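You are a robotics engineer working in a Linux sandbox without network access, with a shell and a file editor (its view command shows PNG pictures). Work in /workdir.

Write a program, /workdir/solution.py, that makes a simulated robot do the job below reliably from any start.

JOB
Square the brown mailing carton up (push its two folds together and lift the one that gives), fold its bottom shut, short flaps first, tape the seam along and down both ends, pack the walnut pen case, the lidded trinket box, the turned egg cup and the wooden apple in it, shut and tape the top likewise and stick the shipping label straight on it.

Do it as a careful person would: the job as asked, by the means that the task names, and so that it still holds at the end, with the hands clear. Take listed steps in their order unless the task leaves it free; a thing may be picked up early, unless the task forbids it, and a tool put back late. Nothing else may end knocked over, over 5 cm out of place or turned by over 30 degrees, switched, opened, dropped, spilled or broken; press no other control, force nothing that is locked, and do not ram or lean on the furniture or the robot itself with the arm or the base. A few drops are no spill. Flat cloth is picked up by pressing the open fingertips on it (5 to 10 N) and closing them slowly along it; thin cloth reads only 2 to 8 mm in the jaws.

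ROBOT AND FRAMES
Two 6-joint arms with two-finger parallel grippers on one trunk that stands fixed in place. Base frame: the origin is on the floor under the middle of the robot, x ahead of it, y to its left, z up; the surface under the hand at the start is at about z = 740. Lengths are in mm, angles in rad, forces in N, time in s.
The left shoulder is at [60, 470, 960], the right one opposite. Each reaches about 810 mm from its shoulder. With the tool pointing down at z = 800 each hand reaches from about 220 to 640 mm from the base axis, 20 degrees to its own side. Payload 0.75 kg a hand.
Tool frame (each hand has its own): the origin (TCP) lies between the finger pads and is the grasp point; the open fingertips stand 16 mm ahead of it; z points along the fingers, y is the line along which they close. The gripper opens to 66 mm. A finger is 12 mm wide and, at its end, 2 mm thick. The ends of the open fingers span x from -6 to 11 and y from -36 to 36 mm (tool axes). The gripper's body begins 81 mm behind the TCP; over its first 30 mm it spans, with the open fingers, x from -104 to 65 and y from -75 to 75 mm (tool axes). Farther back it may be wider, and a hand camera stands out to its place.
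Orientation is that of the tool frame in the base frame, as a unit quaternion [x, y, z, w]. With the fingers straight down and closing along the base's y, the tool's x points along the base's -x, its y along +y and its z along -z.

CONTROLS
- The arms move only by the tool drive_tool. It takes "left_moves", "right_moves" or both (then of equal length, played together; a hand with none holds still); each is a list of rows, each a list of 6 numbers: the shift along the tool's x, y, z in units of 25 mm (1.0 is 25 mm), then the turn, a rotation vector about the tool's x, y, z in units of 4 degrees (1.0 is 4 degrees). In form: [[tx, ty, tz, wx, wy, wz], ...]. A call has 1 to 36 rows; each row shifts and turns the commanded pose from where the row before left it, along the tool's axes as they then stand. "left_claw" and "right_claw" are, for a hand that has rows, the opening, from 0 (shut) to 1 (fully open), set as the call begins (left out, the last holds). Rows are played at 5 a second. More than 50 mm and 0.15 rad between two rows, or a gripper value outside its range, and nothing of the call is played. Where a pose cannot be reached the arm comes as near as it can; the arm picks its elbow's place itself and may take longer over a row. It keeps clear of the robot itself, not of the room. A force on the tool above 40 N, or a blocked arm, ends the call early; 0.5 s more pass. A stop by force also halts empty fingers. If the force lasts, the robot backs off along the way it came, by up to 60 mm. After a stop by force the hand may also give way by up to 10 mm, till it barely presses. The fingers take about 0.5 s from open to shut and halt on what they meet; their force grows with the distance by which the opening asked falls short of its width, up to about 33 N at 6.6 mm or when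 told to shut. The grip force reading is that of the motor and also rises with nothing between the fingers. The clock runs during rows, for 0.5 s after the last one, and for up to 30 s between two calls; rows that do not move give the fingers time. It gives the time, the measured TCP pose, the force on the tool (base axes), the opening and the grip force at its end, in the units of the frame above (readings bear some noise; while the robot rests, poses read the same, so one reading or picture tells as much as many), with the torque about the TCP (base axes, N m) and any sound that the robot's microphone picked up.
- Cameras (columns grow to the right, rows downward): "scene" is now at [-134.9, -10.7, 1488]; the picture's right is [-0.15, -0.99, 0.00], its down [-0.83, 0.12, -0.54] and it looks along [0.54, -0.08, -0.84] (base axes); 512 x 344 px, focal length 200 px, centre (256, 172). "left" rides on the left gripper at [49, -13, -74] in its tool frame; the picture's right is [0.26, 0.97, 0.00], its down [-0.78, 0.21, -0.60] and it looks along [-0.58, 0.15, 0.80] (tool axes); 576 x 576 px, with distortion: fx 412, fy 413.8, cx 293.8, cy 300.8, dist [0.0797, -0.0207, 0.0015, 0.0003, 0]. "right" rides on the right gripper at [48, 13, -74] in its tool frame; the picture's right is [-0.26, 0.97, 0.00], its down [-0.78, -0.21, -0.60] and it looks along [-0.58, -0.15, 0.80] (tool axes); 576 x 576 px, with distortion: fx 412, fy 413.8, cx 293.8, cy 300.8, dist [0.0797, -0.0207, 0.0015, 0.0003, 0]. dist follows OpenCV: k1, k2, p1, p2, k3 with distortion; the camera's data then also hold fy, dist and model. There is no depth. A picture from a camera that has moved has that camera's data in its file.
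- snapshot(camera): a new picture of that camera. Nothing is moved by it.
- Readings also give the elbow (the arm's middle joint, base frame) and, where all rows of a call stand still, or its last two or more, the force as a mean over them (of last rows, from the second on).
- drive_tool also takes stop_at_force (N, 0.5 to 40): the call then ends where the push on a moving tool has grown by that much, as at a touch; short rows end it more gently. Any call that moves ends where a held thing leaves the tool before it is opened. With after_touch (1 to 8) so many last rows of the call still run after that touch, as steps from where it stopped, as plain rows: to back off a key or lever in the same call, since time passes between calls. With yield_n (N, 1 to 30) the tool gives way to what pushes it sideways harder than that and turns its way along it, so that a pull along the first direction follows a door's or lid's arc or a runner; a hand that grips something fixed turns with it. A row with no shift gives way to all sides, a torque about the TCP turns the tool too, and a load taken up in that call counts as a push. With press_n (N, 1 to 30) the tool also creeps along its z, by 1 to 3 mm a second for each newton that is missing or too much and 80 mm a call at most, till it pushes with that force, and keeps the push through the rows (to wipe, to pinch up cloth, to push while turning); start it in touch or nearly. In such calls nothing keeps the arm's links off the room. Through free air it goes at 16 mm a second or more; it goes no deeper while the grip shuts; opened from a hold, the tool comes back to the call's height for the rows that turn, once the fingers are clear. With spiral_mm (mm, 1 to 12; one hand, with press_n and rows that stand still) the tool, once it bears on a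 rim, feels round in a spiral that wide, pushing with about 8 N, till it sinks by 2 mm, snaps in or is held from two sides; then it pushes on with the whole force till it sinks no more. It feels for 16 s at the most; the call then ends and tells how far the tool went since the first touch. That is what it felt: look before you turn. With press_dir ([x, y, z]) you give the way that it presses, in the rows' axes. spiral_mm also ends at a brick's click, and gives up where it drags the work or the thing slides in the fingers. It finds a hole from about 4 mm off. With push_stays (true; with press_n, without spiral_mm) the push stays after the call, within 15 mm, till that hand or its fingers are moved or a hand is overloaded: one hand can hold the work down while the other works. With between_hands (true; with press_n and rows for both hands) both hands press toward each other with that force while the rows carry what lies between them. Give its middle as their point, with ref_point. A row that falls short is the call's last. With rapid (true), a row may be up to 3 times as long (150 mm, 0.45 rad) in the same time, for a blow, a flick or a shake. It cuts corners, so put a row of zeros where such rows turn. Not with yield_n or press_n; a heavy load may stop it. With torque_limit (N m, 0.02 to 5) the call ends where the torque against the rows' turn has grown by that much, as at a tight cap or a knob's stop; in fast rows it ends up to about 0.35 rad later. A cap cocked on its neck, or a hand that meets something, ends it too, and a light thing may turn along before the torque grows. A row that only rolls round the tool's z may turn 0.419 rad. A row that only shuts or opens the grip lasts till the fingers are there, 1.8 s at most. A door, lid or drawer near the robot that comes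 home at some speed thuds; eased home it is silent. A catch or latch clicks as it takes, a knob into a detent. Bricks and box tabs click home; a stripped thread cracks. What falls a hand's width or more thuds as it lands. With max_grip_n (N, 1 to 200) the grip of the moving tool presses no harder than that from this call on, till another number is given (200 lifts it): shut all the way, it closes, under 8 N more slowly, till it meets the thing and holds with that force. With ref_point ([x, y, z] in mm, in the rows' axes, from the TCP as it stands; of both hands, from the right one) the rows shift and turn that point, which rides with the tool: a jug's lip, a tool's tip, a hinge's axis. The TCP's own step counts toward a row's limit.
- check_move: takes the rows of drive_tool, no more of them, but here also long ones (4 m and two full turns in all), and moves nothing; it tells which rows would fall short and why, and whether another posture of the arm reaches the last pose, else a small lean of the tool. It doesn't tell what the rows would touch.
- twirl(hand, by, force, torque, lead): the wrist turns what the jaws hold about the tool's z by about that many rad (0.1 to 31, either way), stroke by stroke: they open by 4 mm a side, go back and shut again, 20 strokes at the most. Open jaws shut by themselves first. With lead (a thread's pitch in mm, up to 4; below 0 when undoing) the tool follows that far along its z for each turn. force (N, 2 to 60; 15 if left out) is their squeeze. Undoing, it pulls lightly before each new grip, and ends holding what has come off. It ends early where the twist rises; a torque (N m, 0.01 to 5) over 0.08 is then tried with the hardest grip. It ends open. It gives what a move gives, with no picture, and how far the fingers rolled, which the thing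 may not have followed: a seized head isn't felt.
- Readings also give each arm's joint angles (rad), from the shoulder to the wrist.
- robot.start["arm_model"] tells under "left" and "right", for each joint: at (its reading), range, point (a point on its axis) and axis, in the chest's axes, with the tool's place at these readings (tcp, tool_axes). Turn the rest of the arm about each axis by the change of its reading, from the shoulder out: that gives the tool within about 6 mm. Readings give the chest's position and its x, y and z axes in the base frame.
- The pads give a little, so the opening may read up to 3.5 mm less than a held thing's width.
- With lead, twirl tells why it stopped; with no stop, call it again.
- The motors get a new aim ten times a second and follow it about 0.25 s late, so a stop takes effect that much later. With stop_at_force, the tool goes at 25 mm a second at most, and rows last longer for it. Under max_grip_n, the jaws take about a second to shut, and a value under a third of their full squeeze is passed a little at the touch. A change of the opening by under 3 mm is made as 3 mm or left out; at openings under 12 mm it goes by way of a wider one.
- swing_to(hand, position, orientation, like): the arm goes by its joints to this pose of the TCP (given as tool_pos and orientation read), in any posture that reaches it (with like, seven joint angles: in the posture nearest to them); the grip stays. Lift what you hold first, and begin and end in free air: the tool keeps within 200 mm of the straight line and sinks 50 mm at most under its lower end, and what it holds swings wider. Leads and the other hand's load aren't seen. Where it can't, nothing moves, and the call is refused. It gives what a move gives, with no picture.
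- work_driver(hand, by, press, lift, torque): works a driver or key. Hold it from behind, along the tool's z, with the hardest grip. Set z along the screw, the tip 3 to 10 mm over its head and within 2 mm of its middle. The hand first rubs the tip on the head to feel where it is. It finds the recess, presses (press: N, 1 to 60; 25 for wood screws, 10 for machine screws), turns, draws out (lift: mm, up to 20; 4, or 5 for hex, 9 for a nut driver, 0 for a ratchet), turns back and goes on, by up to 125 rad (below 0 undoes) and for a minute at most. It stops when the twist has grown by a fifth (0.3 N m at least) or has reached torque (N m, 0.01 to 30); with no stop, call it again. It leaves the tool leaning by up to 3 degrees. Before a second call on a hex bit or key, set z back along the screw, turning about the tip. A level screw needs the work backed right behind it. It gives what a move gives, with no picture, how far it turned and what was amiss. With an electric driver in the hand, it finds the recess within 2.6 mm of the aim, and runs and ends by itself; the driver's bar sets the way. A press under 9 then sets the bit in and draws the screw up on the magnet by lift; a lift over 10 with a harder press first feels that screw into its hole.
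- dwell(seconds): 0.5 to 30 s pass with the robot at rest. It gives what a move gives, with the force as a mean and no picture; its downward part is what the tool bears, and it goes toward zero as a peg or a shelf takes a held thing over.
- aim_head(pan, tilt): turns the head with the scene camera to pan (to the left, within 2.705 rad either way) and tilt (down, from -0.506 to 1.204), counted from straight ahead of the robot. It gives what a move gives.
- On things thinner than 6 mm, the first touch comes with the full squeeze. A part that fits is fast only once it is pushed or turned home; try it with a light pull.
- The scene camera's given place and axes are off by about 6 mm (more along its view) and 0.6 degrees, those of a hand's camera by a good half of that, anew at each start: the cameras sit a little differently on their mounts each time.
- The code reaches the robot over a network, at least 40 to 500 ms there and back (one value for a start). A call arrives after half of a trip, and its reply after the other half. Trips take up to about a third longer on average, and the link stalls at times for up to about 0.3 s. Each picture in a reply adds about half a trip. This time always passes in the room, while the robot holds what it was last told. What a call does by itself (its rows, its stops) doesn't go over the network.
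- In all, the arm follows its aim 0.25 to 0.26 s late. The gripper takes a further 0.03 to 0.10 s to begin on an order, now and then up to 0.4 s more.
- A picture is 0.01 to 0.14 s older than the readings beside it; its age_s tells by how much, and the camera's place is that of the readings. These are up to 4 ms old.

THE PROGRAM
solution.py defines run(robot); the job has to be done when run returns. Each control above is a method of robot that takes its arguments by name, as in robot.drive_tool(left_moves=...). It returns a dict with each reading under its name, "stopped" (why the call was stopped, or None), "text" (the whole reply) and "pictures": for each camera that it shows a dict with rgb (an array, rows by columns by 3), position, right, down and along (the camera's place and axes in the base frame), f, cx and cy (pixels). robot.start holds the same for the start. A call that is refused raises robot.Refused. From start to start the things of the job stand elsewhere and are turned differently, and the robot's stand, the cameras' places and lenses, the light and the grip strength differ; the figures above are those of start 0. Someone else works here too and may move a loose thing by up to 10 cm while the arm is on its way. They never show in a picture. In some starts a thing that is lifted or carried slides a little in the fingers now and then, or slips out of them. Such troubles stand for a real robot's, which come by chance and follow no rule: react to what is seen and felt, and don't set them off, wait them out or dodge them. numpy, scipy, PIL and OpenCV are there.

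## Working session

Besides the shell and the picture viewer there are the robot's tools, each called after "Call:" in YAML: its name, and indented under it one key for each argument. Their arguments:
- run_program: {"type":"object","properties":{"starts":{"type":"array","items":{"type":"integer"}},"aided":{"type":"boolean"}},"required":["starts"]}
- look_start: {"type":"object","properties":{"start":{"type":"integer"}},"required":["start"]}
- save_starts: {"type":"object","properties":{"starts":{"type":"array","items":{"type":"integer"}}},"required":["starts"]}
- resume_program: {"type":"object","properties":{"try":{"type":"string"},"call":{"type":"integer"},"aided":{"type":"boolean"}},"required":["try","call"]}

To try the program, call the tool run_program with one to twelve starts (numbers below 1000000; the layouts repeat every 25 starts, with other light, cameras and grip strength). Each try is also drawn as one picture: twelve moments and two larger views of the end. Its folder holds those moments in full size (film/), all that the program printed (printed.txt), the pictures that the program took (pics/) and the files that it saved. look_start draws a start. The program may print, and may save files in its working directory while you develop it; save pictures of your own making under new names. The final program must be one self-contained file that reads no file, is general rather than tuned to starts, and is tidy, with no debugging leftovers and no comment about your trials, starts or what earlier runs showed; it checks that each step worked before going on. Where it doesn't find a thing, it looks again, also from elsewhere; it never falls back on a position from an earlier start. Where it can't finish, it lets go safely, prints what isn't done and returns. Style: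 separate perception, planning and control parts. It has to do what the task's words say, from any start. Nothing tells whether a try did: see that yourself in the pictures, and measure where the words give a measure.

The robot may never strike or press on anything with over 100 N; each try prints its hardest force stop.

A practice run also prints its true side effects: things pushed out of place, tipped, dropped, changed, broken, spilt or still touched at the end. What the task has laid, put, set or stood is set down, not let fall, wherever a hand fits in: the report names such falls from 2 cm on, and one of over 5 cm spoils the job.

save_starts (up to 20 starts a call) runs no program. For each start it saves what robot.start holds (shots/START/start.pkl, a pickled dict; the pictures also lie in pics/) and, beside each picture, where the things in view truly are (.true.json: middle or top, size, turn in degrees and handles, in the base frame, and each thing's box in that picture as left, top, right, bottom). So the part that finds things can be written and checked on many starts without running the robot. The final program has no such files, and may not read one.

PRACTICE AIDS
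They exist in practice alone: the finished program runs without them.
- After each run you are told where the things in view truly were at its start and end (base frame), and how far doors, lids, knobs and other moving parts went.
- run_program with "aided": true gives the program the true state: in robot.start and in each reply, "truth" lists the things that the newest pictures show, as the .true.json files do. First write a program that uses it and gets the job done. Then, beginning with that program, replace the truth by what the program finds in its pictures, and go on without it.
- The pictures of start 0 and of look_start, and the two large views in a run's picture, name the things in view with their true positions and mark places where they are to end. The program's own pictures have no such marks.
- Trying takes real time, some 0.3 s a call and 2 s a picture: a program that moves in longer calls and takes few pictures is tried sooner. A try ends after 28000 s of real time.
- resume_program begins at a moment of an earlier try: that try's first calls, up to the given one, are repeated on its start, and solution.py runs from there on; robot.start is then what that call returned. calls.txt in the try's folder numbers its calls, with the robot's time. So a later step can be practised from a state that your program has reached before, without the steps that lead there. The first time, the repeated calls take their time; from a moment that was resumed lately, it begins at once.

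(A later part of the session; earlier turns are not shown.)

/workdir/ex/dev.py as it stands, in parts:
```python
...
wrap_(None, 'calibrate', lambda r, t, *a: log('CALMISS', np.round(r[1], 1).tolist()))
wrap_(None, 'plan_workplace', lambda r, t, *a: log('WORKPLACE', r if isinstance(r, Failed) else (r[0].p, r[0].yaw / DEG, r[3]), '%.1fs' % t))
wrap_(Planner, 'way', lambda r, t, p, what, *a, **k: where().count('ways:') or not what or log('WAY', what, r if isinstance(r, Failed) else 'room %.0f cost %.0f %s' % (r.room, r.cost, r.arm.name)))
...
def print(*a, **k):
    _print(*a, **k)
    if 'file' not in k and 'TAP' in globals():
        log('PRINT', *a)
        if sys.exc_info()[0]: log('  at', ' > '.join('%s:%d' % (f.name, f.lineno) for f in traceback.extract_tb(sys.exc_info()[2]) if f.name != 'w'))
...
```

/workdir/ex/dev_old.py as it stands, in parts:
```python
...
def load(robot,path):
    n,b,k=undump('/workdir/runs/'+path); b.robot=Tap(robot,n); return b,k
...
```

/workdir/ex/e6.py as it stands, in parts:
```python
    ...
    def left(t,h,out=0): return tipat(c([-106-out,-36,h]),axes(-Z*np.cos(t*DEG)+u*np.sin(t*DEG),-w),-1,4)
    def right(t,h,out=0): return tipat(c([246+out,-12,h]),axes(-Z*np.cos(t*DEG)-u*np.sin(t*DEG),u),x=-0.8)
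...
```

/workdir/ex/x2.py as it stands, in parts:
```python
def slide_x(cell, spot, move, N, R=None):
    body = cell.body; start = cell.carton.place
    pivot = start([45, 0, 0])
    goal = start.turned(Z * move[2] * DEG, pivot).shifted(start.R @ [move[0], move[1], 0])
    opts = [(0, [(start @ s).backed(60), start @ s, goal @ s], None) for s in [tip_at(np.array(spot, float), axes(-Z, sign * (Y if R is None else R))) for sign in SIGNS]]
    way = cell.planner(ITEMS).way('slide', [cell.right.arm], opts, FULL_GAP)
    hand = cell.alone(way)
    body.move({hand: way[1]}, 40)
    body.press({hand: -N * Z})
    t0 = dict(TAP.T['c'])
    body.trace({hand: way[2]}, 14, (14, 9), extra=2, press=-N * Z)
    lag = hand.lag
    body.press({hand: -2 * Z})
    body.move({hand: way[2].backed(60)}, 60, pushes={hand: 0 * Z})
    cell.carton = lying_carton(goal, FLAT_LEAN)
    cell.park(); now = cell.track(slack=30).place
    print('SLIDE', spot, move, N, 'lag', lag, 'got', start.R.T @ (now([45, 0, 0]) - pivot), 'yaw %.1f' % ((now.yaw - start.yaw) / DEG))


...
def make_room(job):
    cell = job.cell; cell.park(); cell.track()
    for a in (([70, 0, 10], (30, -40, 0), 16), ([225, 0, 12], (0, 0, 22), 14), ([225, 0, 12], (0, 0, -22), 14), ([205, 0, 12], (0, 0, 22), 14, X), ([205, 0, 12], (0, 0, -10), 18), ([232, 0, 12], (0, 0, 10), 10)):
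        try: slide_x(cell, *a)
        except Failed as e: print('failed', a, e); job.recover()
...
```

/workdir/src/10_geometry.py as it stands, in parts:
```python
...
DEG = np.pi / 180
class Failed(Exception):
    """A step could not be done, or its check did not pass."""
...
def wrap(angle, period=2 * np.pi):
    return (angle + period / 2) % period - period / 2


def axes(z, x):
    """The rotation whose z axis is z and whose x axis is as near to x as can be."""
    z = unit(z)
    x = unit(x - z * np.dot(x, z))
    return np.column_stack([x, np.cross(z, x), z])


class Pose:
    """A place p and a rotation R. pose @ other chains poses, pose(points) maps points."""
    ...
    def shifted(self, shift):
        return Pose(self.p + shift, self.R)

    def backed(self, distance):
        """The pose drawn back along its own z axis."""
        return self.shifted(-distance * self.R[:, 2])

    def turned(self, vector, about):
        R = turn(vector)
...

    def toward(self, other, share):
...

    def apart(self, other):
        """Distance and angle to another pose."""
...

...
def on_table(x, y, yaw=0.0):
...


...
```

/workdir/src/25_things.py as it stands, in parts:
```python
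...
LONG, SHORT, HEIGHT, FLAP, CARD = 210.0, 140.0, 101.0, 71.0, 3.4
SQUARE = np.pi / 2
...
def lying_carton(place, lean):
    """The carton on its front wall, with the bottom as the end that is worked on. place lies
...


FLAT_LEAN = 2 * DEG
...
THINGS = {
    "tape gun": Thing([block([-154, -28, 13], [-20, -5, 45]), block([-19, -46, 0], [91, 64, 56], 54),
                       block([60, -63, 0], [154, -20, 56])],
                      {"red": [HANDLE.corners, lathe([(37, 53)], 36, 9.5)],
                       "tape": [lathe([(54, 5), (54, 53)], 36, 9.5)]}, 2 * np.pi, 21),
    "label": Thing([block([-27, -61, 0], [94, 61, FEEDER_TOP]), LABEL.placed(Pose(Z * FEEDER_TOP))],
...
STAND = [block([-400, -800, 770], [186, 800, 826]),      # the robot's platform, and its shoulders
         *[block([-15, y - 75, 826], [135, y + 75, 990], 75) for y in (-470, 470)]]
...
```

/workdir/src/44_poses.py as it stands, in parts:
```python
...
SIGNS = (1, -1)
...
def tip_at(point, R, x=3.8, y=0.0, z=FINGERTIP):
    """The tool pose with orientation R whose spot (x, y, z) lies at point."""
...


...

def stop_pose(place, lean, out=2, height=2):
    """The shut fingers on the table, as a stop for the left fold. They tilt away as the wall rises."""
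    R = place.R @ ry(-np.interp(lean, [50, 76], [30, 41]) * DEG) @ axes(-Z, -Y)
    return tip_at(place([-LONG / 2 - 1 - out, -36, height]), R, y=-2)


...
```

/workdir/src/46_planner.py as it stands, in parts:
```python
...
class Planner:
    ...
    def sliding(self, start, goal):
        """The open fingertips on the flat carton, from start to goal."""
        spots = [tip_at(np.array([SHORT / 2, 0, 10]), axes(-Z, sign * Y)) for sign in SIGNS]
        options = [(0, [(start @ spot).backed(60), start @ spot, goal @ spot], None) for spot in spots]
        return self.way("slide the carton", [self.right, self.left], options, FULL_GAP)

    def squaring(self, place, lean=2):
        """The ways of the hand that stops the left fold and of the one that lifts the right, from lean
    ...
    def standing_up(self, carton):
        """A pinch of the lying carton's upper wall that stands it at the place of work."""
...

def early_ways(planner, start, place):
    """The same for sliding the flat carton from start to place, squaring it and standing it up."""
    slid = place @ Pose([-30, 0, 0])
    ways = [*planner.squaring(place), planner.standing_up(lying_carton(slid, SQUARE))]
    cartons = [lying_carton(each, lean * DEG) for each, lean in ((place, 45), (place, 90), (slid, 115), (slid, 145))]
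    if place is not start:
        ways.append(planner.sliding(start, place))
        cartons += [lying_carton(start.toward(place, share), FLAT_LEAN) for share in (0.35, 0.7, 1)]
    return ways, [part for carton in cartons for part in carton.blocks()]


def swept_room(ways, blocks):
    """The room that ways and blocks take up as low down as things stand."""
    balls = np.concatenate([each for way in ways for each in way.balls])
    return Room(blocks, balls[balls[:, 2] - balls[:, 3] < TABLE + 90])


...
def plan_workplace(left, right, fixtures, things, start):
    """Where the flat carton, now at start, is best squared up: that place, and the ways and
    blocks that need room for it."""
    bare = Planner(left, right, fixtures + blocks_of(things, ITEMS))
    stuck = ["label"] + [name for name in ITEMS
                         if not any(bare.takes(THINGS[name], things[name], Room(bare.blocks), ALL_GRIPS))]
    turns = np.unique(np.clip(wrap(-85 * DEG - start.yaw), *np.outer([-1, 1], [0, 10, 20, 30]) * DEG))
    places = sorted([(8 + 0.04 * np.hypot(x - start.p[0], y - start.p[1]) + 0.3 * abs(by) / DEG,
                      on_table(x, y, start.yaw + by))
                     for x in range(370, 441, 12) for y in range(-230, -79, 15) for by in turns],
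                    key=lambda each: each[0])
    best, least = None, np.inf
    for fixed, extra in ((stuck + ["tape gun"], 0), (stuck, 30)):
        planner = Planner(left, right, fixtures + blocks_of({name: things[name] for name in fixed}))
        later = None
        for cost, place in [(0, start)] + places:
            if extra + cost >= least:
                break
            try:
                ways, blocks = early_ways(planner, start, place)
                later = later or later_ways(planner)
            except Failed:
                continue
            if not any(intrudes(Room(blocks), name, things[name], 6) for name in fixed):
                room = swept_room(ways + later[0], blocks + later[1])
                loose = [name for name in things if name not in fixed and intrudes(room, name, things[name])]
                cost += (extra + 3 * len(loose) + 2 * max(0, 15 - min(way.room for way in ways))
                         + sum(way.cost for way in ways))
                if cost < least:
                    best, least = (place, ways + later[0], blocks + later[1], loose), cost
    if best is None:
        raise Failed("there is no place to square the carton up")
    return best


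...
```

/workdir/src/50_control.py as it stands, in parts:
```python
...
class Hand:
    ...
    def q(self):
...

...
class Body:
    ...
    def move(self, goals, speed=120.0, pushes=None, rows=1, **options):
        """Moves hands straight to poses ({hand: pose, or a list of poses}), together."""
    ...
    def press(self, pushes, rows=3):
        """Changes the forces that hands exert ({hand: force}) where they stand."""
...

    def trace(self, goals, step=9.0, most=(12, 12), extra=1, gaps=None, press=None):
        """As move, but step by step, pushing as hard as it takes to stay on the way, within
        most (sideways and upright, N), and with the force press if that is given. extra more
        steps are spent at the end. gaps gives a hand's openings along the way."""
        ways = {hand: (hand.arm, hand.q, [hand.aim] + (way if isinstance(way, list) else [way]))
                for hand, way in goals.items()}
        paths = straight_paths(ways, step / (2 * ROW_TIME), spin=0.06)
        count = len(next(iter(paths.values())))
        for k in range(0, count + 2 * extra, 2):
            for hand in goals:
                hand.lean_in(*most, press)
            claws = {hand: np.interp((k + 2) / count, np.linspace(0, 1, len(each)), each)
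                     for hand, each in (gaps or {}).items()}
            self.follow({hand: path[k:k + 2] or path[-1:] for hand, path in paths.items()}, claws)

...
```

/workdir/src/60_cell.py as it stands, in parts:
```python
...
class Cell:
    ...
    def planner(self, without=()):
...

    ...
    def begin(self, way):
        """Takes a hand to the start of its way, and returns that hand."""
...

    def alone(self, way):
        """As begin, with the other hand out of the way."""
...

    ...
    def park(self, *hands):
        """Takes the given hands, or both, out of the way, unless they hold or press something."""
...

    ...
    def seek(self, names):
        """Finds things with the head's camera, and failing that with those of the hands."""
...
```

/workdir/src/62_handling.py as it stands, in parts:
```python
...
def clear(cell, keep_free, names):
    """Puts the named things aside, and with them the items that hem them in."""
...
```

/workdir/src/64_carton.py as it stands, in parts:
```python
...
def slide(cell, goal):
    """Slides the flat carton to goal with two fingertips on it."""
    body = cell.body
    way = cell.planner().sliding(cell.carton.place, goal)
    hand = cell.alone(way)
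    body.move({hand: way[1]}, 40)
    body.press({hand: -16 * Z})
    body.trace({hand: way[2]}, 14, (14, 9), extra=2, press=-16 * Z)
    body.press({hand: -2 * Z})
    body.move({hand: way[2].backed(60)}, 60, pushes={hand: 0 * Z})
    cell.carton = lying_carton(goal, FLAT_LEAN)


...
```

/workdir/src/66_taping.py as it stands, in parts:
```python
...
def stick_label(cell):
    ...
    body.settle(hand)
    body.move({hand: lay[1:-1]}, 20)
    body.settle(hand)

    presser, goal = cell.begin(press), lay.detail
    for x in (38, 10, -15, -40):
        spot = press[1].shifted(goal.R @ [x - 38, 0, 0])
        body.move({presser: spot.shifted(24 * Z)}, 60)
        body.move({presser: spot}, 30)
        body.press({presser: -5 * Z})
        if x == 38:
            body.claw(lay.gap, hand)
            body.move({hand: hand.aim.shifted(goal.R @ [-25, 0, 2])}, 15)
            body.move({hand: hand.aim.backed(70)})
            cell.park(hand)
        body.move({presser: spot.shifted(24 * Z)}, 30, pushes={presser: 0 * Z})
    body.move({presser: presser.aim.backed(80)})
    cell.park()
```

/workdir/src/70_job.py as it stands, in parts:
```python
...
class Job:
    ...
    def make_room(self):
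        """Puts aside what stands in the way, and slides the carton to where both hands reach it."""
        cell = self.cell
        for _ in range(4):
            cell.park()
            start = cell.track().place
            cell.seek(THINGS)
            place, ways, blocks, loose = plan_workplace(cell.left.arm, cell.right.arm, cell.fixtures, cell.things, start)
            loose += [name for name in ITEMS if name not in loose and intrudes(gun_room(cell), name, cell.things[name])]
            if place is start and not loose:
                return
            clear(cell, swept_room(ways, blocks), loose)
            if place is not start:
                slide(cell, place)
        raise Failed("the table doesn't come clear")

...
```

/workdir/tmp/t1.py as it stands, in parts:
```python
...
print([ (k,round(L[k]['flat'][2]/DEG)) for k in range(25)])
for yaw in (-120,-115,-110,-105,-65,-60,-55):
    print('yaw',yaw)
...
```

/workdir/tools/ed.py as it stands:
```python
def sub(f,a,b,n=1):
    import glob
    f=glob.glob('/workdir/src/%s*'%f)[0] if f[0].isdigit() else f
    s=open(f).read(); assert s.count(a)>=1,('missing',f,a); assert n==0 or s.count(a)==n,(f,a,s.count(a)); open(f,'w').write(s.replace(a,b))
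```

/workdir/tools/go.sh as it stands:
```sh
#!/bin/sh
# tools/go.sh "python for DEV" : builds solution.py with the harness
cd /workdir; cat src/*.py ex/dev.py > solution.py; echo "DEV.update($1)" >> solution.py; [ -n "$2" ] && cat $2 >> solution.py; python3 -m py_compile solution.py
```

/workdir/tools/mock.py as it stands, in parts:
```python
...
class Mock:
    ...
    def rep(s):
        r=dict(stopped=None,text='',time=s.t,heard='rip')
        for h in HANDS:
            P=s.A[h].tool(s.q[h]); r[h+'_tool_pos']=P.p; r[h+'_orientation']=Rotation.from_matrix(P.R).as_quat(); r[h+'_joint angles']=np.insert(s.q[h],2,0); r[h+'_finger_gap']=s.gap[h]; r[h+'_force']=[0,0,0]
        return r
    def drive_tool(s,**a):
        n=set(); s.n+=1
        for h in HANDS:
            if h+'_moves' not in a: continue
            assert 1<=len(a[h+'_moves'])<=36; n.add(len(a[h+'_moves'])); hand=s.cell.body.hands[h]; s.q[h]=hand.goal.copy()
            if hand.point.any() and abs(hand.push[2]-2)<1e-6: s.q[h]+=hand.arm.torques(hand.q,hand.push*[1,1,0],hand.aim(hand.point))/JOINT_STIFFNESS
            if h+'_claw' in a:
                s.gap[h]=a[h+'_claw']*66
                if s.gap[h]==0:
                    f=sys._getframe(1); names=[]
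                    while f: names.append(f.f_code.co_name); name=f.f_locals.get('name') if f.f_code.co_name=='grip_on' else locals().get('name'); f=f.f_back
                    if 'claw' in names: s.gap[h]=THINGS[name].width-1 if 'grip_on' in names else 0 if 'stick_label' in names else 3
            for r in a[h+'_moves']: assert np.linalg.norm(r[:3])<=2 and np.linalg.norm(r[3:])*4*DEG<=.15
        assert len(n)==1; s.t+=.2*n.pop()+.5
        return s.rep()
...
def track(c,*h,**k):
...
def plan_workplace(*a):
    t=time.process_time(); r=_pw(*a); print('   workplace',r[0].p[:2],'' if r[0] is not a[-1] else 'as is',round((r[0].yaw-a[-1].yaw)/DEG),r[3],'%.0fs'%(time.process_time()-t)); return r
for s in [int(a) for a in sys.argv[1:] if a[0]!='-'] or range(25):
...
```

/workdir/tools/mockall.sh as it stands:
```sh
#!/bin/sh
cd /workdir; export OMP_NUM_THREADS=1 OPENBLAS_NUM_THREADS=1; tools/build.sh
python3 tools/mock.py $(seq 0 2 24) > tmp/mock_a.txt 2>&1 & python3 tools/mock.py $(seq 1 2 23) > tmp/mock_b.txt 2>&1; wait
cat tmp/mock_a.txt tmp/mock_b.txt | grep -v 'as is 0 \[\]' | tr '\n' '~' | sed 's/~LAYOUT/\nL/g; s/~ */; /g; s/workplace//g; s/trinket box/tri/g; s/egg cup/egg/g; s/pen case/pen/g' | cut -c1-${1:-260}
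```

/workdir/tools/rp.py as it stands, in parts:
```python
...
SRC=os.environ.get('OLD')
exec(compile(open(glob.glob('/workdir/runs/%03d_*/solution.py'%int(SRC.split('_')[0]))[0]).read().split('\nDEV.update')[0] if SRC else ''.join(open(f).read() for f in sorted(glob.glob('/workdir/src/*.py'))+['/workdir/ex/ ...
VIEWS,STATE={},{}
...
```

```bash
cd /workdir && cat tools/mv.sh | head; grep "slide_x" runs/064_start0/log.txt | grep -v "go:\|begin" | sed -n 14,48p | cut -c1-150
```

```text
#!/bin/sh
# mv.sh run_start from to: all log lines, compact
awk -v a=$2 -v b=$3 '$1>=a && $1<=b' /workdir/runs/$(echo $1 | sed 's/_/_start/')*/log.txt | grep -v '^[0-9]* snap \(left\|right\)' | sed -E 's/<[a-z_]+:[0-9]+//; s/ t[0-9]+ / /; s/array//g; s/ +/ /g; s/\[ /[/g; s/ \]/]/g; s/ push \[-?0. -?0. -?0.\]//g; s/(-?[0-9]+)\.[0-9]?/\1/g; s/ \|/|/g' | cut -c1-${W:-190}
64 t132 slide_x:2898<make_room:2925 | r [ 315.2 -402.3  766.3] lag [ 1.8 -2.8  1.7] F [0 0 1] push [ -0.  -0. -14.] gap 66.0
65 t134 trace:1820<slide_x:2900 | r [ 330.6 -407.7  767.1] lag [-0.1 -0.2  0.9] F [-3  0  1] push [  1.1  -1.8 -14. ] gap 66.0
66 t135 trace:1820<slide_x:2900 | r [ 343.4 -411.5  767.2] lag [0.5 0.7 0.8] F [-4  0  1] push [  1.1  -2.  -14. ] gap 66.0
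67 t136 trace:1820<slide_x:2900 | r [ 356.5 -413.8  767. ] lag [0.9 0.2 1. ] F [-2  0  1] push [  1.4  -1.5 -14. ] gap 66.0
68 t137 trace:1820<slide_x:2900 | r [ 370.6 -416.2  766.2] lag [ 0.2 -0.2  1.8] F [-2  0  2] push [  1.9  -1.4 -14. ] gap 66.0
69 t138 trace:1820<slide_x:2900 | r [ 383.3 -419.6  766.6] lag [0.9 0.3 1.4] F [-3  1  1] push [  2.   -1.5 -14. ] gap 66.0
70 t139 trace:1820<slide_x:2900 | r [ 383.9 -420.   766.8] lag [0.3 0.8 1.2] F [-3  0  1] push [  2.7  -1.3 -14. ] gap 66.0
71 t140 trace:1820<slide_x:2900 | r [ 384.2 -420.   766.9] lag [0.  0.7 1.1] F [-3  0  1] push [  2.9  -0.9 -14. ] gap 66.0
72 t141 slide_x:2902<make_room:2925 | r [ 384.6 -418.8  767.3] lag [-0.4 -0.5  0.7] F [-1 -1  0] push [-0. -0. -2.] gap 66.0
73 t143 slide_x:2903<make_room:2925 | r [ 386.5 -417.9  829.7] lag [-2.2 -1.3 -1.7] F [ 0  0 -2] push [0. 0. 0.] gap 66.0
74 t148 park:1930<slide_x:2905 | r [ 313.4 -471.4 1184. ] lag [-0.3  0.7 -0.4] F [ 0  1 -2] push [0. 0. 0.] gap 66.0
77 TRACK slide_x:2905<make_room:2925 [ 373.6 -264.9  745.9] yaw -94.7 lean 2.0 [0. 0. 0. 0.] err [ 1.1  0.7 -0.3] spread 0.0 yaw -0.6 0.3s
79 t155 slide_x:2897<make_room:2925 | r [ 357.7 -415.9  770.5] lag [-0.7 -3.2 -2.5] F [1 0 1] push [0. 0. 0.] gap 66.0
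80 t156 slide_x:2898<make_room:2925 | r [ 353.8 -416.   766.4] lag [ 3.2 -3.1  1.6] F [1 0 2] push [ -0.  -0. -14.] gap 66.0
81 t157 trace:1820<slide_x:2900 | r [ 343.1 -415.7  768.1] lag [ 0.7  0.7 -0.1] F [ 3  0 -1] push [  2.   -1.7 -14. ] gap 66.0
82 t158 trace:1820<slide_x:2900 | r [ 331.2 -411.2  768.3] lag [-0.5  0.1 -0.3] F [ 3  0 -2] push [  2.5  -1.3 -14. ] gap 66.0
83 t160 trace:1820<slide_x:2900 | r [ 317.9 -406.9  768.7] lag [-0.3 -0.2 -0.7] F [ 3  1 -2] push [  2.1  -1.2 -14. ] gap 66.0
84 t161 trace:1820<slide_x:2900 | r [ 305.1 -402.5  768.3] lag [-0.7 -0.6 -0.3] F [ 3  0 -2] push [  1.9  -1.3 -14. ] gap 66.0
85 t162 trace:1820<slide_x:2900 | r [ 291.8 -399.4  768.9] lag [-0.6  0.3 -0.9] F [ 3  0 -2] push [  1.4  -1.7 -14. ] gap 66.0
86 t163 trace:1820<slide_x:2900 | r [ 291.5 -398.4  768.8] lag [-0.3 -0.6 -0.8] F [ 2  1 -2] push [  1.1  -1.5 -14. ] gap 66.0
87 t164 trace:1820<slide_x:2900 | r [ 290.5 -398.8  768.7] lag [ 0.7 -0.3 -0.7] F [ 3  1 -2] push [  0.9  -1.9 -14. ] gap 66.0
88 t165 slide_x:2902<make_room:2925 | r [ 291.  -396.7  770.1] lag [ 0.3 -2.4 -2.1] F [ 1  1 -4] push [-0. -0. -2.] gap 66.0
89 t167 slide_x:2903<make_room:2925 | r [ 293.8 -395.8  830.7] lag [-2.5 -3.2 -2.7] F [ 0  0 -2] push [0. 0. 0.] gap 66.0
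90 t171 park:1930<slide_x:2905 | r [ 314.  -469.  1184.1] lag [-1.  -1.6 -0.5] F [ 0  0 -2] push [0. 0. 0.] gap 66.0
93 TRACK slide_x:2905<make_room:2925 [ 373.1 -264.3  745.9] yaw -100.8 lean 2.0 [0. 0. 0. 0.] err [ 0.9  0.1 -0.3] spread 0.0 yaw -0.6 0.2s
95 t178 slide_x:2897<make_room:2925 | r [ 348.5 -389.7  770.6] lag [ 0.  -3.5 -2.6] F [2 0 1] push [0. 0. 0.] gap 66.0
96 t179 slide_x:2898<make_room:2925 | r [ 345.3 -391.1  766.3] lag [ 3.3 -2.2  1.7] F [0 0 1] push [ -0.  -0. -14.] gap 66.0
97 t180 trace:1820<slide_x:2900 | r [ 361.  -392.2  768.3] lag [ 0.8 -1.  -0.3] F [-4  0  1] push [  2.   -1.2 -14. ] gap 66.0
98 t181 trace:1820<slide_x:2900 | r [ 375.4 -394.8  767.6] lag [-0.4  1.6  0.4] F [-3 -1  2] push [  2.5  -1.7 -14. ] gap 66.0
99 t182 trace:1820<slide_x:2900 | r [ 387.6 -393.5  767.8] lag [0.7 0.4 0.2] F [-3  0  1] push [  2.3  -0.9 -14. ] gap 66.0
100 t183 trace:1820<slide_x:2900 | r [ 400.3 -392.8  767.3] lag [ 1.2 -0.2  0.7] F [-3  0  1] push [  2.8  -0.7 -14. ] gap 66.0
101 t184 trace:1820<slide_x:2900 | r [ 407.8 -392.8  766.8] lag [ 0.4 -0.2  1.2] F [-2  0  0] push [  3.6  -0.7 -14. ] gap 66.0
102 t185 trace:1820<slide_x:2900 | r [ 408.  -392.9  767. ] lag [ 0.2 -0.2  1. ] F [-3 -1  0] push [  3.8  -0.8 -14. ] gap 66.0
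103 t186 trace:1820<slide_x:2900 | r [ 409.3 -392.7  767.8] lag [-1.1 -0.3  0.2] F [-3 -1  1] push [  3.9  -0.9 -14. ] gap 66.0
104 t188 slide_x:2902<make_room:2925 | r [ 408.6 -392.8  768.1] lag [-0.4 -0.2 -0.1] F [-3  0  0] push [-0. -0. -2.] gap 66.0
```

```bash
cd /workdir && cat > tmp/e.py <<'E'
exec(open('/workdir/tools/ed.py').read())
sub('50','''    def trace(self, goals''','''    def bear_down(self, hand, force):
        """Presses down with a hand that nearly touches, till it reads that much more force."""
        free = hand.force[2]
        for _ in range(7):
            missing = force - (hand.force[2] - free)
            if missing < 0.25 * force:
                return
            self.press({hand: hand.push - missing * Z})
        raise Failed("the fingers find nothing to press on")

    def trace(self, goals''')
s=open('ex/x2.py').read()
s=s.replace("body.press({hand: -N * Z})","body.bear_down(hand, N)").replace("press=-N * Z","press=hand.push.copy()").replace("lag = hand.lag","lag = hand.lag, hand.force, hand.push")
a=s.index('    for a in (('); b=s.index('        try: slide_x')
s=s[:a]+'''    for a in (([70, 0, 10], (30, -40, 0), 12), ([205, 0, 12], (0, 0, 22), 12, X), ([205, 0, 12], (0, 0, -22), 12, X), ([205, 0, 12], (0, 0, 22), 7, X), ([205, 0, 12], (0, 0, -22), 7, X), ([228, 0, 12], (0, 0, 12), 9, X), ([228, 0, 12], (0, 0, -12), 9, X)):
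'''+s[b:]
open('ex/x2.py','w').write(s)
E
python tmp/e.py;  tools/go.sh "tries=5,last='make room',src='63_0',call=43" ex/x2.py
```

```text
(no output)
```

Call:
resume_program:
  try: "063_start0"
  call: 43
  aided: true

```text
start 0: the program ran to its end; ended at 280 s after 128 calls; force stops 0; side effects: none; picture: runs/065_start0/film.png
truly, at the start (base frame, mm): walnut pen case middle [636.0, -228.0, 753.0], turned 27.0 degrees; brown mailing carton inside top [409.0, -170.0, 813.0], turned -115.0 degrees; lidded trinket box middle [300.0, 0.0, 761.0], turned -50.0 degrees; turned egg cup middle [515.0, -1.0, 761.0], turned 166.0 degrees; wooden apple middle [427.0, 49.0, 760.0], turned -76.0 degrees; shipping label middle [596.0, 50.0, 815.0], turned -96.0 degrees; brown mailing carton left bottom flap middle [389.0, -123.0, 748.0], turned to 0.0 degrees (shut 90.0, open 0.0); brown mailing carton front bottom flap middle [371.0, -153.0, 742.0], turned to 0.0 degrees (shut 90.0, open 0.0); brown mailing carton back bottom flap middle [312.0, -280.0, 751.0], turned to 0.0 degrees (shut 90.0, open 0.0); brown mailing carton back wall middle [390.0, -316.0, 751.0], turned to 178.0 degrees (shut 90.0, open 0.0); brown mailing carton left wall middle [464.0, -157.0, 748.0], turned to 2.0 degrees (shut 90.0, open 0.0); label feeder middle [629.0, 46.0, 777.0], turned -96.0 degrees; brown mailing carton back top flap middle [468.0, -353.0, 751.0], turned to 0.0 degrees (shut 90.0, open 0.0); brown mailing carton front top flap middle [527.0, -226.0, 742.0], turned to 0.0 degrees (shut 90.0, open 0.0); brown mailing carton left top flap middle [539.0, -192.0, 748.0], turned to 0.0 degrees (shut 90.0, open 0.0)
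truly, at the end (base frame, mm): brown mailing carton middle [443.0, -217.0, 742.0], turned -113.0 degrees; walnut pen case middle [636.0, -228.0, 753.0], turned 27.0 degrees; brown mailing carton inside top [402.0, -199.0, 813.0], turned -113.0 degrees; lidded trinket box middle [300.0, 0.0, 761.0], turned -50.0 degrees; turned egg cup middle [515.0, -1.0, 761.0], turned 166.0 degrees; wooden apple middle [427.0, 49.0, 760.0], turned -76.0 degrees; shipping label middle [596.0, 50.0, 815.0], turned -96.0 degrees
truly, parts that move: brown mailing carton left bottom flap turns from 90 (shut) to 0 (open) degrees: 0 at the start, 0 to 0 on the way, 0 at the end; brown mailing carton front bottom flap turns from 90 (shut) to 0 (open) degrees: 0 at the start, 0 to 0 on the way, 0 at the end; brown mailing carton back bottom flap turns from 90 (shut) to 0 (open) degrees: 0 at the start, 0 to 0 on the way, 0 at the end; brown mailing carton back wall turns from 90 (shut) to 0 (open) degrees: 178 at the start, 178 to 178 on the way, 178 at the end; brown mailing carton left wall turns from 90 (shut) to 0 (open) degrees: 2 at the start, 2 to 2 on the way, 2 at the end; brown mailing carton back top flap turns from 90 (shut) to 0 (open) degrees: 0 at the start, 0 to 0 on the way, 0 at the end; brown mailing carton front top flap turns from 90 (shut) to 0 (open) degrees: 0 at the start, 0 to 0 on the way, 0 at the end; brown mailing carton left top flap turns from 90 (shut) to 0 (open) degrees: 0 at the start, 0 to 0 on the way, 0 at the end
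SLIDE [70, 0, 10] (30, -40, 0) 12 lag (array([ 1.7, -0.9, -2.4]), array([2. , 0.8, 5.1]), array([ -5.4,  -1.5, -16.6])) got [ 29.4 -39.    0. ] yaw -0.4
SLIDE [205, 0, 12] (0, 0, 22) 12 lag (array([-0.7,  0.7,  3.2]), array([-8.5, -2.3, 13.7]), array([ 11.1,   0.2, -36.7])) got [-5.  11.7  0. ] yaw 18.0
SLIDE [205, 0, 12] (0, 0, -22) 12 lag (array([ 0.4, -0.8,  1.8]), array([ 0.5,  0.2, -1.2]), array([  6.7,  -0.7, -27.6])) got [2.6 9.9 0. ] yaw -19.3
SLIDE [205, 0, 12] (0, 0, 22) 7 lag (array([-0.7, -0.3,  3.2]), array([-5.7,  0.5,  8.8]), array([  9.9,  -1. , -30.8])) got [-1.7  3.   0. ] yaw 20.4
SLIDE [205, 0, 12] (0, 0, -22) 7 lag (array([0.6, 0. , 1.4]), array([ 2.2,  0.5, -1.9]), array([  5.2,  -0.6, -16.6])) got [ 6.3 12.8  0. ] yaw -19.9
SLIDE [228, 0, 12] (0, 0, 12) 9 lag (array([-0.2,  1.6,  3.8]), array([-5.3,  0.2,  8.5]), array([  8.5,  -1.6, -32.4])) got [1.1 2.8 0. ] yaw 12.3
SLIDE [228, 0, 12] (0, 0, -12) 9 lag (array([2.4, 0.3, 3.5]), array([ 1.2,  0.1, -2. ]), array([  7.1,  -1.3, -25.4])) got [2.9 3.9 0. ] yaw -9.1
ended at call 171
```

```bash
cd /workdir && sed -i 's/for yaw in (-120,-115,-110,-105,-65,-60,-55)/for yaw in (-97,-90,-83,-76)/' tmp/t1.py && cat >> tmp/t1.py <<'E'
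F=on_table(390,-135,-76*DEG)
why(l,[stop_pose(F, 2, 8, 70), stop_pose(F, 2), stop_pose(F, 90), stop_pose(F, 90).backed(170)],0,STAND)
E
python tmp/t1.py
```

```text
[(0, -115), (1, -66), (2, -106), (3, -61), (4, -90), (5, -92), (6, -90), (7, -94), (8, -73), (9, -95), (10, -80), (11, -71), (12, -71), (13, -94), (14, -93), (15, -100), (16, -90), (17, -93), (18, -108), (19, -82), (20, -90), (21, -97), (22, -89), (23, -101), (24, -90)]
yaw -97
350  lift  lift  lift  9/0   9/0   9/0   9/0   9/0   lift
370  stop  lift 15/0  15/0  15/0  15/0  15/0   lift  lift
390  stop 11/2  15/1  15/0  15/0  15/0  15/0   lift  lift
410  stop  stop 19/9  19/8  19/6  19/5   lift  lift  lift
430  stop  stop  6/17 19/15 19/14  9/13  lift  lift  lift
450  stop  stop  stop 14/23 20/22  lift  lift  lift  lift
yaw -90
350  lift  lift  lift  6/0   6/0   6/0   6/0   6/0   lift
370  lift  lift 15/0  15/0  15/0  15/0  15/0  13/0   lift
390  stop 15/0  15/0  15/0  15/0  15/0  15/0   lift  lift
410  stop 13/0  19/0  19/0  19/0  19/0  12/0   lift  lift
430  stop  stop 19/0  19/0  19/0  19/0   lift  lift  lift
450  stop  stop 10/2  21/2  21/2   3/2   lift  lift  lift
yaw -83
350  lift  lift  lift  1/0   1/0   1/0   1/0   1/0   1/0 
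370  lift 15/0  15/0  15/0  15/0  15/0  15/0  15/0   lift
390  9/0  15/0  15/0  15/0  15/0  15/0  15/0  13/0   lift
410  stop 19/0  19/0  19/0  19/0  19/1  19/2   lift  lift
430  stop 11/4  19/5  19/6  19/8  19/9  11/10  lift  lift
450  stop  stop 20/13 20/14 20/15 20/17  lift  lift  lift
yaw -76
350  lift  lift  stan  stop  stop  stop  stop  stop  stop
370 12/0  15/0   9/0   4/0   4/0   stop  stop  stop 10/5 
390 12/0  15/0  15/0  11/1  10/4  12/6  15/8  15/11  lift
410  2/2  18/4  18/7  18/9  16/11 17/14 18/16 15/19  lift
430  stop 18/12 19/14 19/17 19/19 19/22 19/24  lift  lift
450  stop  6/20 21/22 21/24 21/27 21/29 12/32  lift  lift
      left sp122 q5 0.5 b2/37 79 low114 | sp90 q5 0.3 b0/33 60 low46 | sp92 q5 0.2 b0/33 57 low24 | sp143 q5 0.3 b0/27 97 low152
```

```bash
cd /workdir && cat > tmp/e.py <<'E'
exec(open('/workdir/tools/ed.py').read())
sub('44','''def stop_pose(''','''def swung(place, by):
    """The flat carton's place once it has been turned by its right end."""
    return place.turned(by * Z, place(45 * X))


def stop_pose(''')
sub('46','''        """The open fingertips on the flat carton, from start to goal."""
        spots = [tip_at(np.array([SHORT / 2, 0, 10]), axes(-Z, sign * Y)) for sign in SIGNS]
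        options = [(0, [(start @ spot).backed(60), start @ spot, goal @ spot], None) for spot in spots]
''','''        """The open fingertips on the flat carton, from start to goal: on its middle, or to turn it, on its end."""
        x, across = (215, X) if start.apart(goal)[1] > DEG else (SHORT / 2, Y)
        spots = [tip_at(np.array([x, 0, 11]), axes(-Z, sign * across)) for sign in SIGNS]
        options = [(0, [(start @ spot).backed(60), start @ spot, goal @ spot], None) for spot in spots]
''')
s=open('/workdir/src/46_planner.py').read()
a=s.index('def early_ways'); b=s.index('def swept_room')
s=s[:a]+'''def early_ways(planner, places):
    """The same for sliding the flat carton through places, squaring it at the last and standing it up."""
    place = places[-1]
    slid = place @ Pose([-30, 0, 0])
    ways = [*planner.squaring(place), planner.standing_up(lying_carton(slid, SQUARE))]
    cartons = [lying_carton(each, lean * DEG) for each, lean in ((place, 45), (place, 90), (slid, 115), (slid, 145))]
    for start, goal in zip(places, places[1:]):
        ways.append(planner.sliding(start, goal))
        cartons += [lying_carton(start.toward(goal, share), FLAT_LEAN) for share in (0.35, 0.7, 1)]
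    return ways, [part for carton in cartons for part in carton.blocks()]


def slidings(start):
    """(cost, places) for the ways to shift and turn the flat carton, cheapest first."""
    plans, askew = [], wrap(-87 * DEG - start.yaw)
    for by in {0.0} | {np.clip(askew, -most * DEG, most * DEG) for most in (10, 20, 40) if abs(askew) > 6 * DEG}:
        turning = (6 + 0.1 * abs(by) / DEG) * bool(by)
        plans.append((turning, [start] + [swung(start, by)] * bool(by)))
        for x, y in itertools.product(range(378, 427, 12), range(-215, -105, 15)):
            place = on_table(x, y, start.yaw + by)
            cost = turning + 6 + 0.03 * (start.apart(place)[0] + np.hypot(x - 400, y + 165))
            plans += [(cost, [start, *between, place]) for between in ([[swung(start, by)], [swung(place, -by)]] if by else [[]])]
    return sorted(plans, key=lambda plan: plan[0])


'''+s[b:]
open('/workdir/src/46_planner.py','w').write(s)
a=s.index('    turns = np.unique(np.clip(wrap(-85'); b=s.index('    best, least = None, np.inf\n    for fixed')
sub('46',s[a:b],'')
sub('46','''    """Where the flat carton, now at start, is best squared up: that place, and the ways and
    blocks that need room for it."""''','''    """Where the flat carton, now at start, is best squared up: the places that it is to be slid to,
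    the room that is needed for the job then, and the things that stand in it."""''')
sub('46','for cost, place in [(0, start)] + places:','for cost, places in slidings(start):')
sub('46','early_ways(planner, start, place)','early_ways(planner, places)')
sub('46','(place, ways + later[0], blocks + later[1], loose), cost','(places[1:], room, loose), cost')
sub('64','''    """Slides the flat carton to goal with two fingertips on it."""
    body = cell.body
    way = cell.planner().sliding(cell.carton.place, goal)
    hand = cell.alone(way)
    body.move({hand: way[1]}, 40)
    body.press({hand: -16 * Z})
    body.trace({hand: way[2]}, 14, (14, 9), extra=2, press=-16 * Z)
''','''    """Turns the flat carton as goal is turned, or else shifts it there, with two fingertips on it."""
    body = cell.body
    cell.park()
    start = cell.track(slack=24).place
    by = wrap(goal.yaw - start.yaw)
    goal = swung(start, by) if abs(by) > 5 * DEG else Pose(goal.p, start.R)
    way = cell.planner().sliding(start, goal)
    hand = cell.begin(way)
    body.move({hand: way[1]}, 40)
    body.bear_down(hand, 10)
    body.trace({hand: way[2]}, 14, (14, 9), extra=2, press=hand.push)
''')
sub('70','''            start = cell.track().place
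            cell.seek(THINGS)
            place, ways, blocks, loose = plan_workplace(cell.left.arm, cell.right.arm, cell.fixtures, cell.things, start)
''','''            start = cell.track(slack=24).place
            cell.seek(THINGS)
            places, room, loose = plan_workplace(cell.left.arm, cell.right.arm, cell.fixtures, cell.things, start)
''')
sub('70','''            if place is start and not loose:
                return
            clear(cell, swept_room(ways, blocks), loose)
            if place is not start:
                slide(cell, place)
''','''            if not places and not loose:
                return
            clear(cell, room, loose)
            for place in places:
                slide(cell, place)
''')
sub('tools/mock.py',"print('   workplace',r[0].p[:2],'' if r[0] is not a[-1] else 'as is',round((r[0].yaw-a[-1].yaw)/DEG),r[3],'%.0fs'%(time.process_time()-t))","print('   workplace',[(*p.p[:2].round().astype(int).tolist(),round(p.yaw/DEG)) for p in r[0]] or 'as is 0',r[2],'%.0fs'%(time.process_time()-t))")
sub('tools/mock.py',"s.cell.body.hands[h]; s.q[h]=hand.goal.copy()","s.cell.body.hands[h]; s.q[h]=hand.goal.copy()")
sub('tools/mock.py',"r[h+'_force']=[0,0,0]","r[h+'_force']=-s.cell.body.hands[h].push if hasattr(s,'cell') else [0,0,0]")
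sub('ex/dev.py',"(r[0].p, r[0].yaw / DEG, r[3])","([(p.p[:2], round(p.yaw / DEG)) for p in r[0]], r[2])")
sub('66','''        body.press({presser: -5 * Z})
''','''        body.bear_down(presser, 5)
''')
sub('66','''        body.move({presser: spot}, 30)
''','''        body.move({presser: spot.shifted(2 * Z)}, 30)
''')
E
python tmp/e.py; tools/mockall.sh 330
```

```text
LAYOUT 0;  [(428, -185, -87)] ['tri', 'apple', 'pen', 'egg'] 5s; OK calls 596 pics 115 t 1118 cpu 17
L 2;  [(420, -61, -96), (390, -140, -96)] ['apple', 'egg'] 3s; HIT right pen -4 rake:2143<pack:2282; OK calls 616 pics 131 t 1155 cpu 18
L 4;  as is 0 ['tri', 'apple', 'egg'] 1s; HIT right pen 0 rake:2143<pack:2282; OK calls 597 pics 121 t 1136 cpu 13
L 6;  as is 0 ['tri', 'egg'] 1s; OK calls 585 pics 120 t 1120 cpu 15
L 8;  [(389, -164, -83), (390, -110, -83)] ['tri', 'apple', 'egg'] 2s; OK calls 604 pics 122 t 1122 cpu 13
L 10;  [(378, -110, -80)] ['tri', 'apple'] 1s; OK calls 591 pics 123 t 1112 cpu 13
L 12;  [(411, -96, -81)] ['apple', 'egg'] 4s; HIT right pen 0 rake:2143<pack:2282; HIT right fixture -4 move_item:2117<pack:2268; OK calls 619 pics 133 t 1175 cpu 22
L 14;  as is 0 ['apple', 'egg'] 0s; HIT right pen -1 rake:2143<pack:2282; FAILED pack the tri : the tri can't be brought to the carton @ <lambda>:2679 > pack:2283
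L 16;  [(402, -200, -90)] ['tri', 'apple', 'pen', 'egg'] 1s; OK calls 593 pics 115 t 1115 cpu 13
L 18;  [(364, -152, -98)] ['tri', 'pen', 'egg'] 2s; OK calls 604 pics 124 t 1134 cpu 17
L 20;  as is 0 ['tri', 'apple', 'pen', 'egg'] 1s; OK calls 580 pics 112 t 1106 cpu 12
L 22;  [(378, -215, -89)] ['tape gun', 'tri', 'apple', 'pen', 'egg'] 1s; FAILED make room : there is no way to put the tape gun aside @ make_room:2702 > clear:2243
L 24;  as is 0 ['tri', 'apple', 'egg'] 1s; HIT right label -7 move_item:2122<put_aside:2223; HIT right label -6 begin:1937<put_down:2128; OK calls 580 pics 116 t 1096 cpu 12
L 1;  [(408, -176, -86)] ['tri', 'apple', 'pen'] 4s; HIT left pen -1 rake:2143<pack:2282; FAILED pack the pen : there is no room or reach to draw the item nearer @ <lambda>:2679 > pack:2272 > raking:1550 > way:1315
L 3;  [(376, -106, -87)] ['tape gun', 'tri', 'egg'] 4s; FAILED pack the pen : there is no room or reach to draw the item nearer @ <lambda>:2679 > pack:2272 > raking:1550 > way:1315
L 5;  [(378, -185, -92)] ['tri', 'apple'] 1s; OK calls 577 pics 118 t 1071 cpu 12
L 7;  [(378, -110, -94)] ['tri', 'apple', 'pen', 'egg'] 2s; OK calls 604 pics 115 t 1138 cpu 14
L 9;  as is 0 ['tri', 'apple', 'egg'] 2s; HIT right fixture -1 stand_up:2398<<module>:82; OK calls 581 pics 116 t 1107 cpu 14
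L 11;  [(418, -289, -81), (402, -185, -81)] ['tri', 'apple', 'pen', 'egg'] 4s; OK calls 609 pics 118 t 1148 cpu 16
L 13;  [(402, -140, -94)] ['tri', 'apple', 'egg'] 1s; FAILED pack the pen : there is no room or reach to draw the item nearer @ <lambda>:2679 > pack:2272 > raking:1550 > way:1315
L 15;  [(382, -118, -90)] ['tri', 'apple'] 1s; FAILED pack the pen : there is no room or reach to draw the item nearer @ <lambda>:2679 > pack:2272 > raking:1550 > way:1315
L 17;  as is 0 ['tri', 'apple', 'pen'] 1s; OK calls 571 pics 111 t 1074 cpu 11
L 19;  [(402, -155, -82)] ['tape gun', 'egg'] 2s; FAILED pack the pen : there is no room or reach to draw the item nearer @ <lambda>:2679 > pack:2272 > raking:1550 > way:1315
L 21;  as is 0 ['tri', 'apple', 'egg'] 1s; HIT right pen -2 rake:2143<pack:2282; OK calls 588 pics 121 t 1113 cpu 12
L 23;  [(392, -139, -91), (378, -125, -91)] ['apple', 'pen', 'egg'] 2s; OK calls 589 pics 117 t 1102 cpu 12; 
```

```bash
cd /workdir; python tools/mock.py 14 22 1 3 13 15 19 | grep -c FAILED; python - <<'E'
import pickle,numpy as np
L=pickle.load(open('/workdir/tmp/lay2.pkl','rb'))
for k in range(25):
    x,y,a=L[k]['things']['pen case']; d=np.array([x-60,y+470]); dl=np.array([x-60,y-470])
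    print(k,round(x),round(y),round(np.degrees(a)),'R dist',round(np.hypot(*d)),'ang',round((np.degrees(a-np.arctan2(d[1],d[0]))+90)%180-90),'L',round(np.hypot(*dl)),round((np.degrees(a-np.arctan2(dl[1],dl[0]))+90)%180-90),end=' | ')
E
```

```text
7
0 636 -228 27 R dist 625 ang 4 L 905 77 | 1 486 65 -18 R dist 684 ang -69 L 588 26 | 2 642 -150 -83 R dist 664 ang 68 L 850 -36 | 3 577 -130 -55 R dist 619 ang -88 L 792 -6 | 4 667 -227 -71 R dist 654 ang 87 L 924 -22 | 5 604 -166 149 R dist 623 ang -60 L 837 18 | 6 634 -157 -132 R dist 654 ang 19 L 850 -84 | 7 596 -255 -87 R dist 578 ang 71 L 902 -33 | 8 608 -129 -177 R dist 645 ang -29 L 812 51 | 9 643 -124 -120 R dist 678 ang 29 L 832 -74 | 10 657 -160 -100 R dist 673 ang 53 L 868 -53 | 11 630 -247 -169 R dist 612 ang -10 L 916 63 | 12 649 -178 -72 R dist 657 ang 82 L 876 -24 | 13 669 -128 -63 R dist 698 ang 88 L 854 -19 | 14 646 -175 -80 R dist 656 ang 73 L 871 -32 | 15 632 -67 45 R dist 700 ang 10 L 785 88 | 16 620 -185 36 R dist 628 ang 9 L 862 85 | 17 590 -140 91 R dist 624 ang 59 L 808 -40 | 18 578 9 63 R dist 706 ang 20 L 693 -75 | 19 675 -151 -90 R dist 693 ang 63 L 874 -45 | 20 635 -234 50 R dist 622 ang 28 L 909 -79 | 21 647 -152 98 R dist 668 ang 70 L 855 -35 | 22 560 -150 -64 R dist 594 ang 83 L 796 -13 | 23 620 -290 -16 R dist 588 ang -34 L 944 38 | 24 633 -77 52 R dist 695 ang 18 L 792 -84 | 
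```

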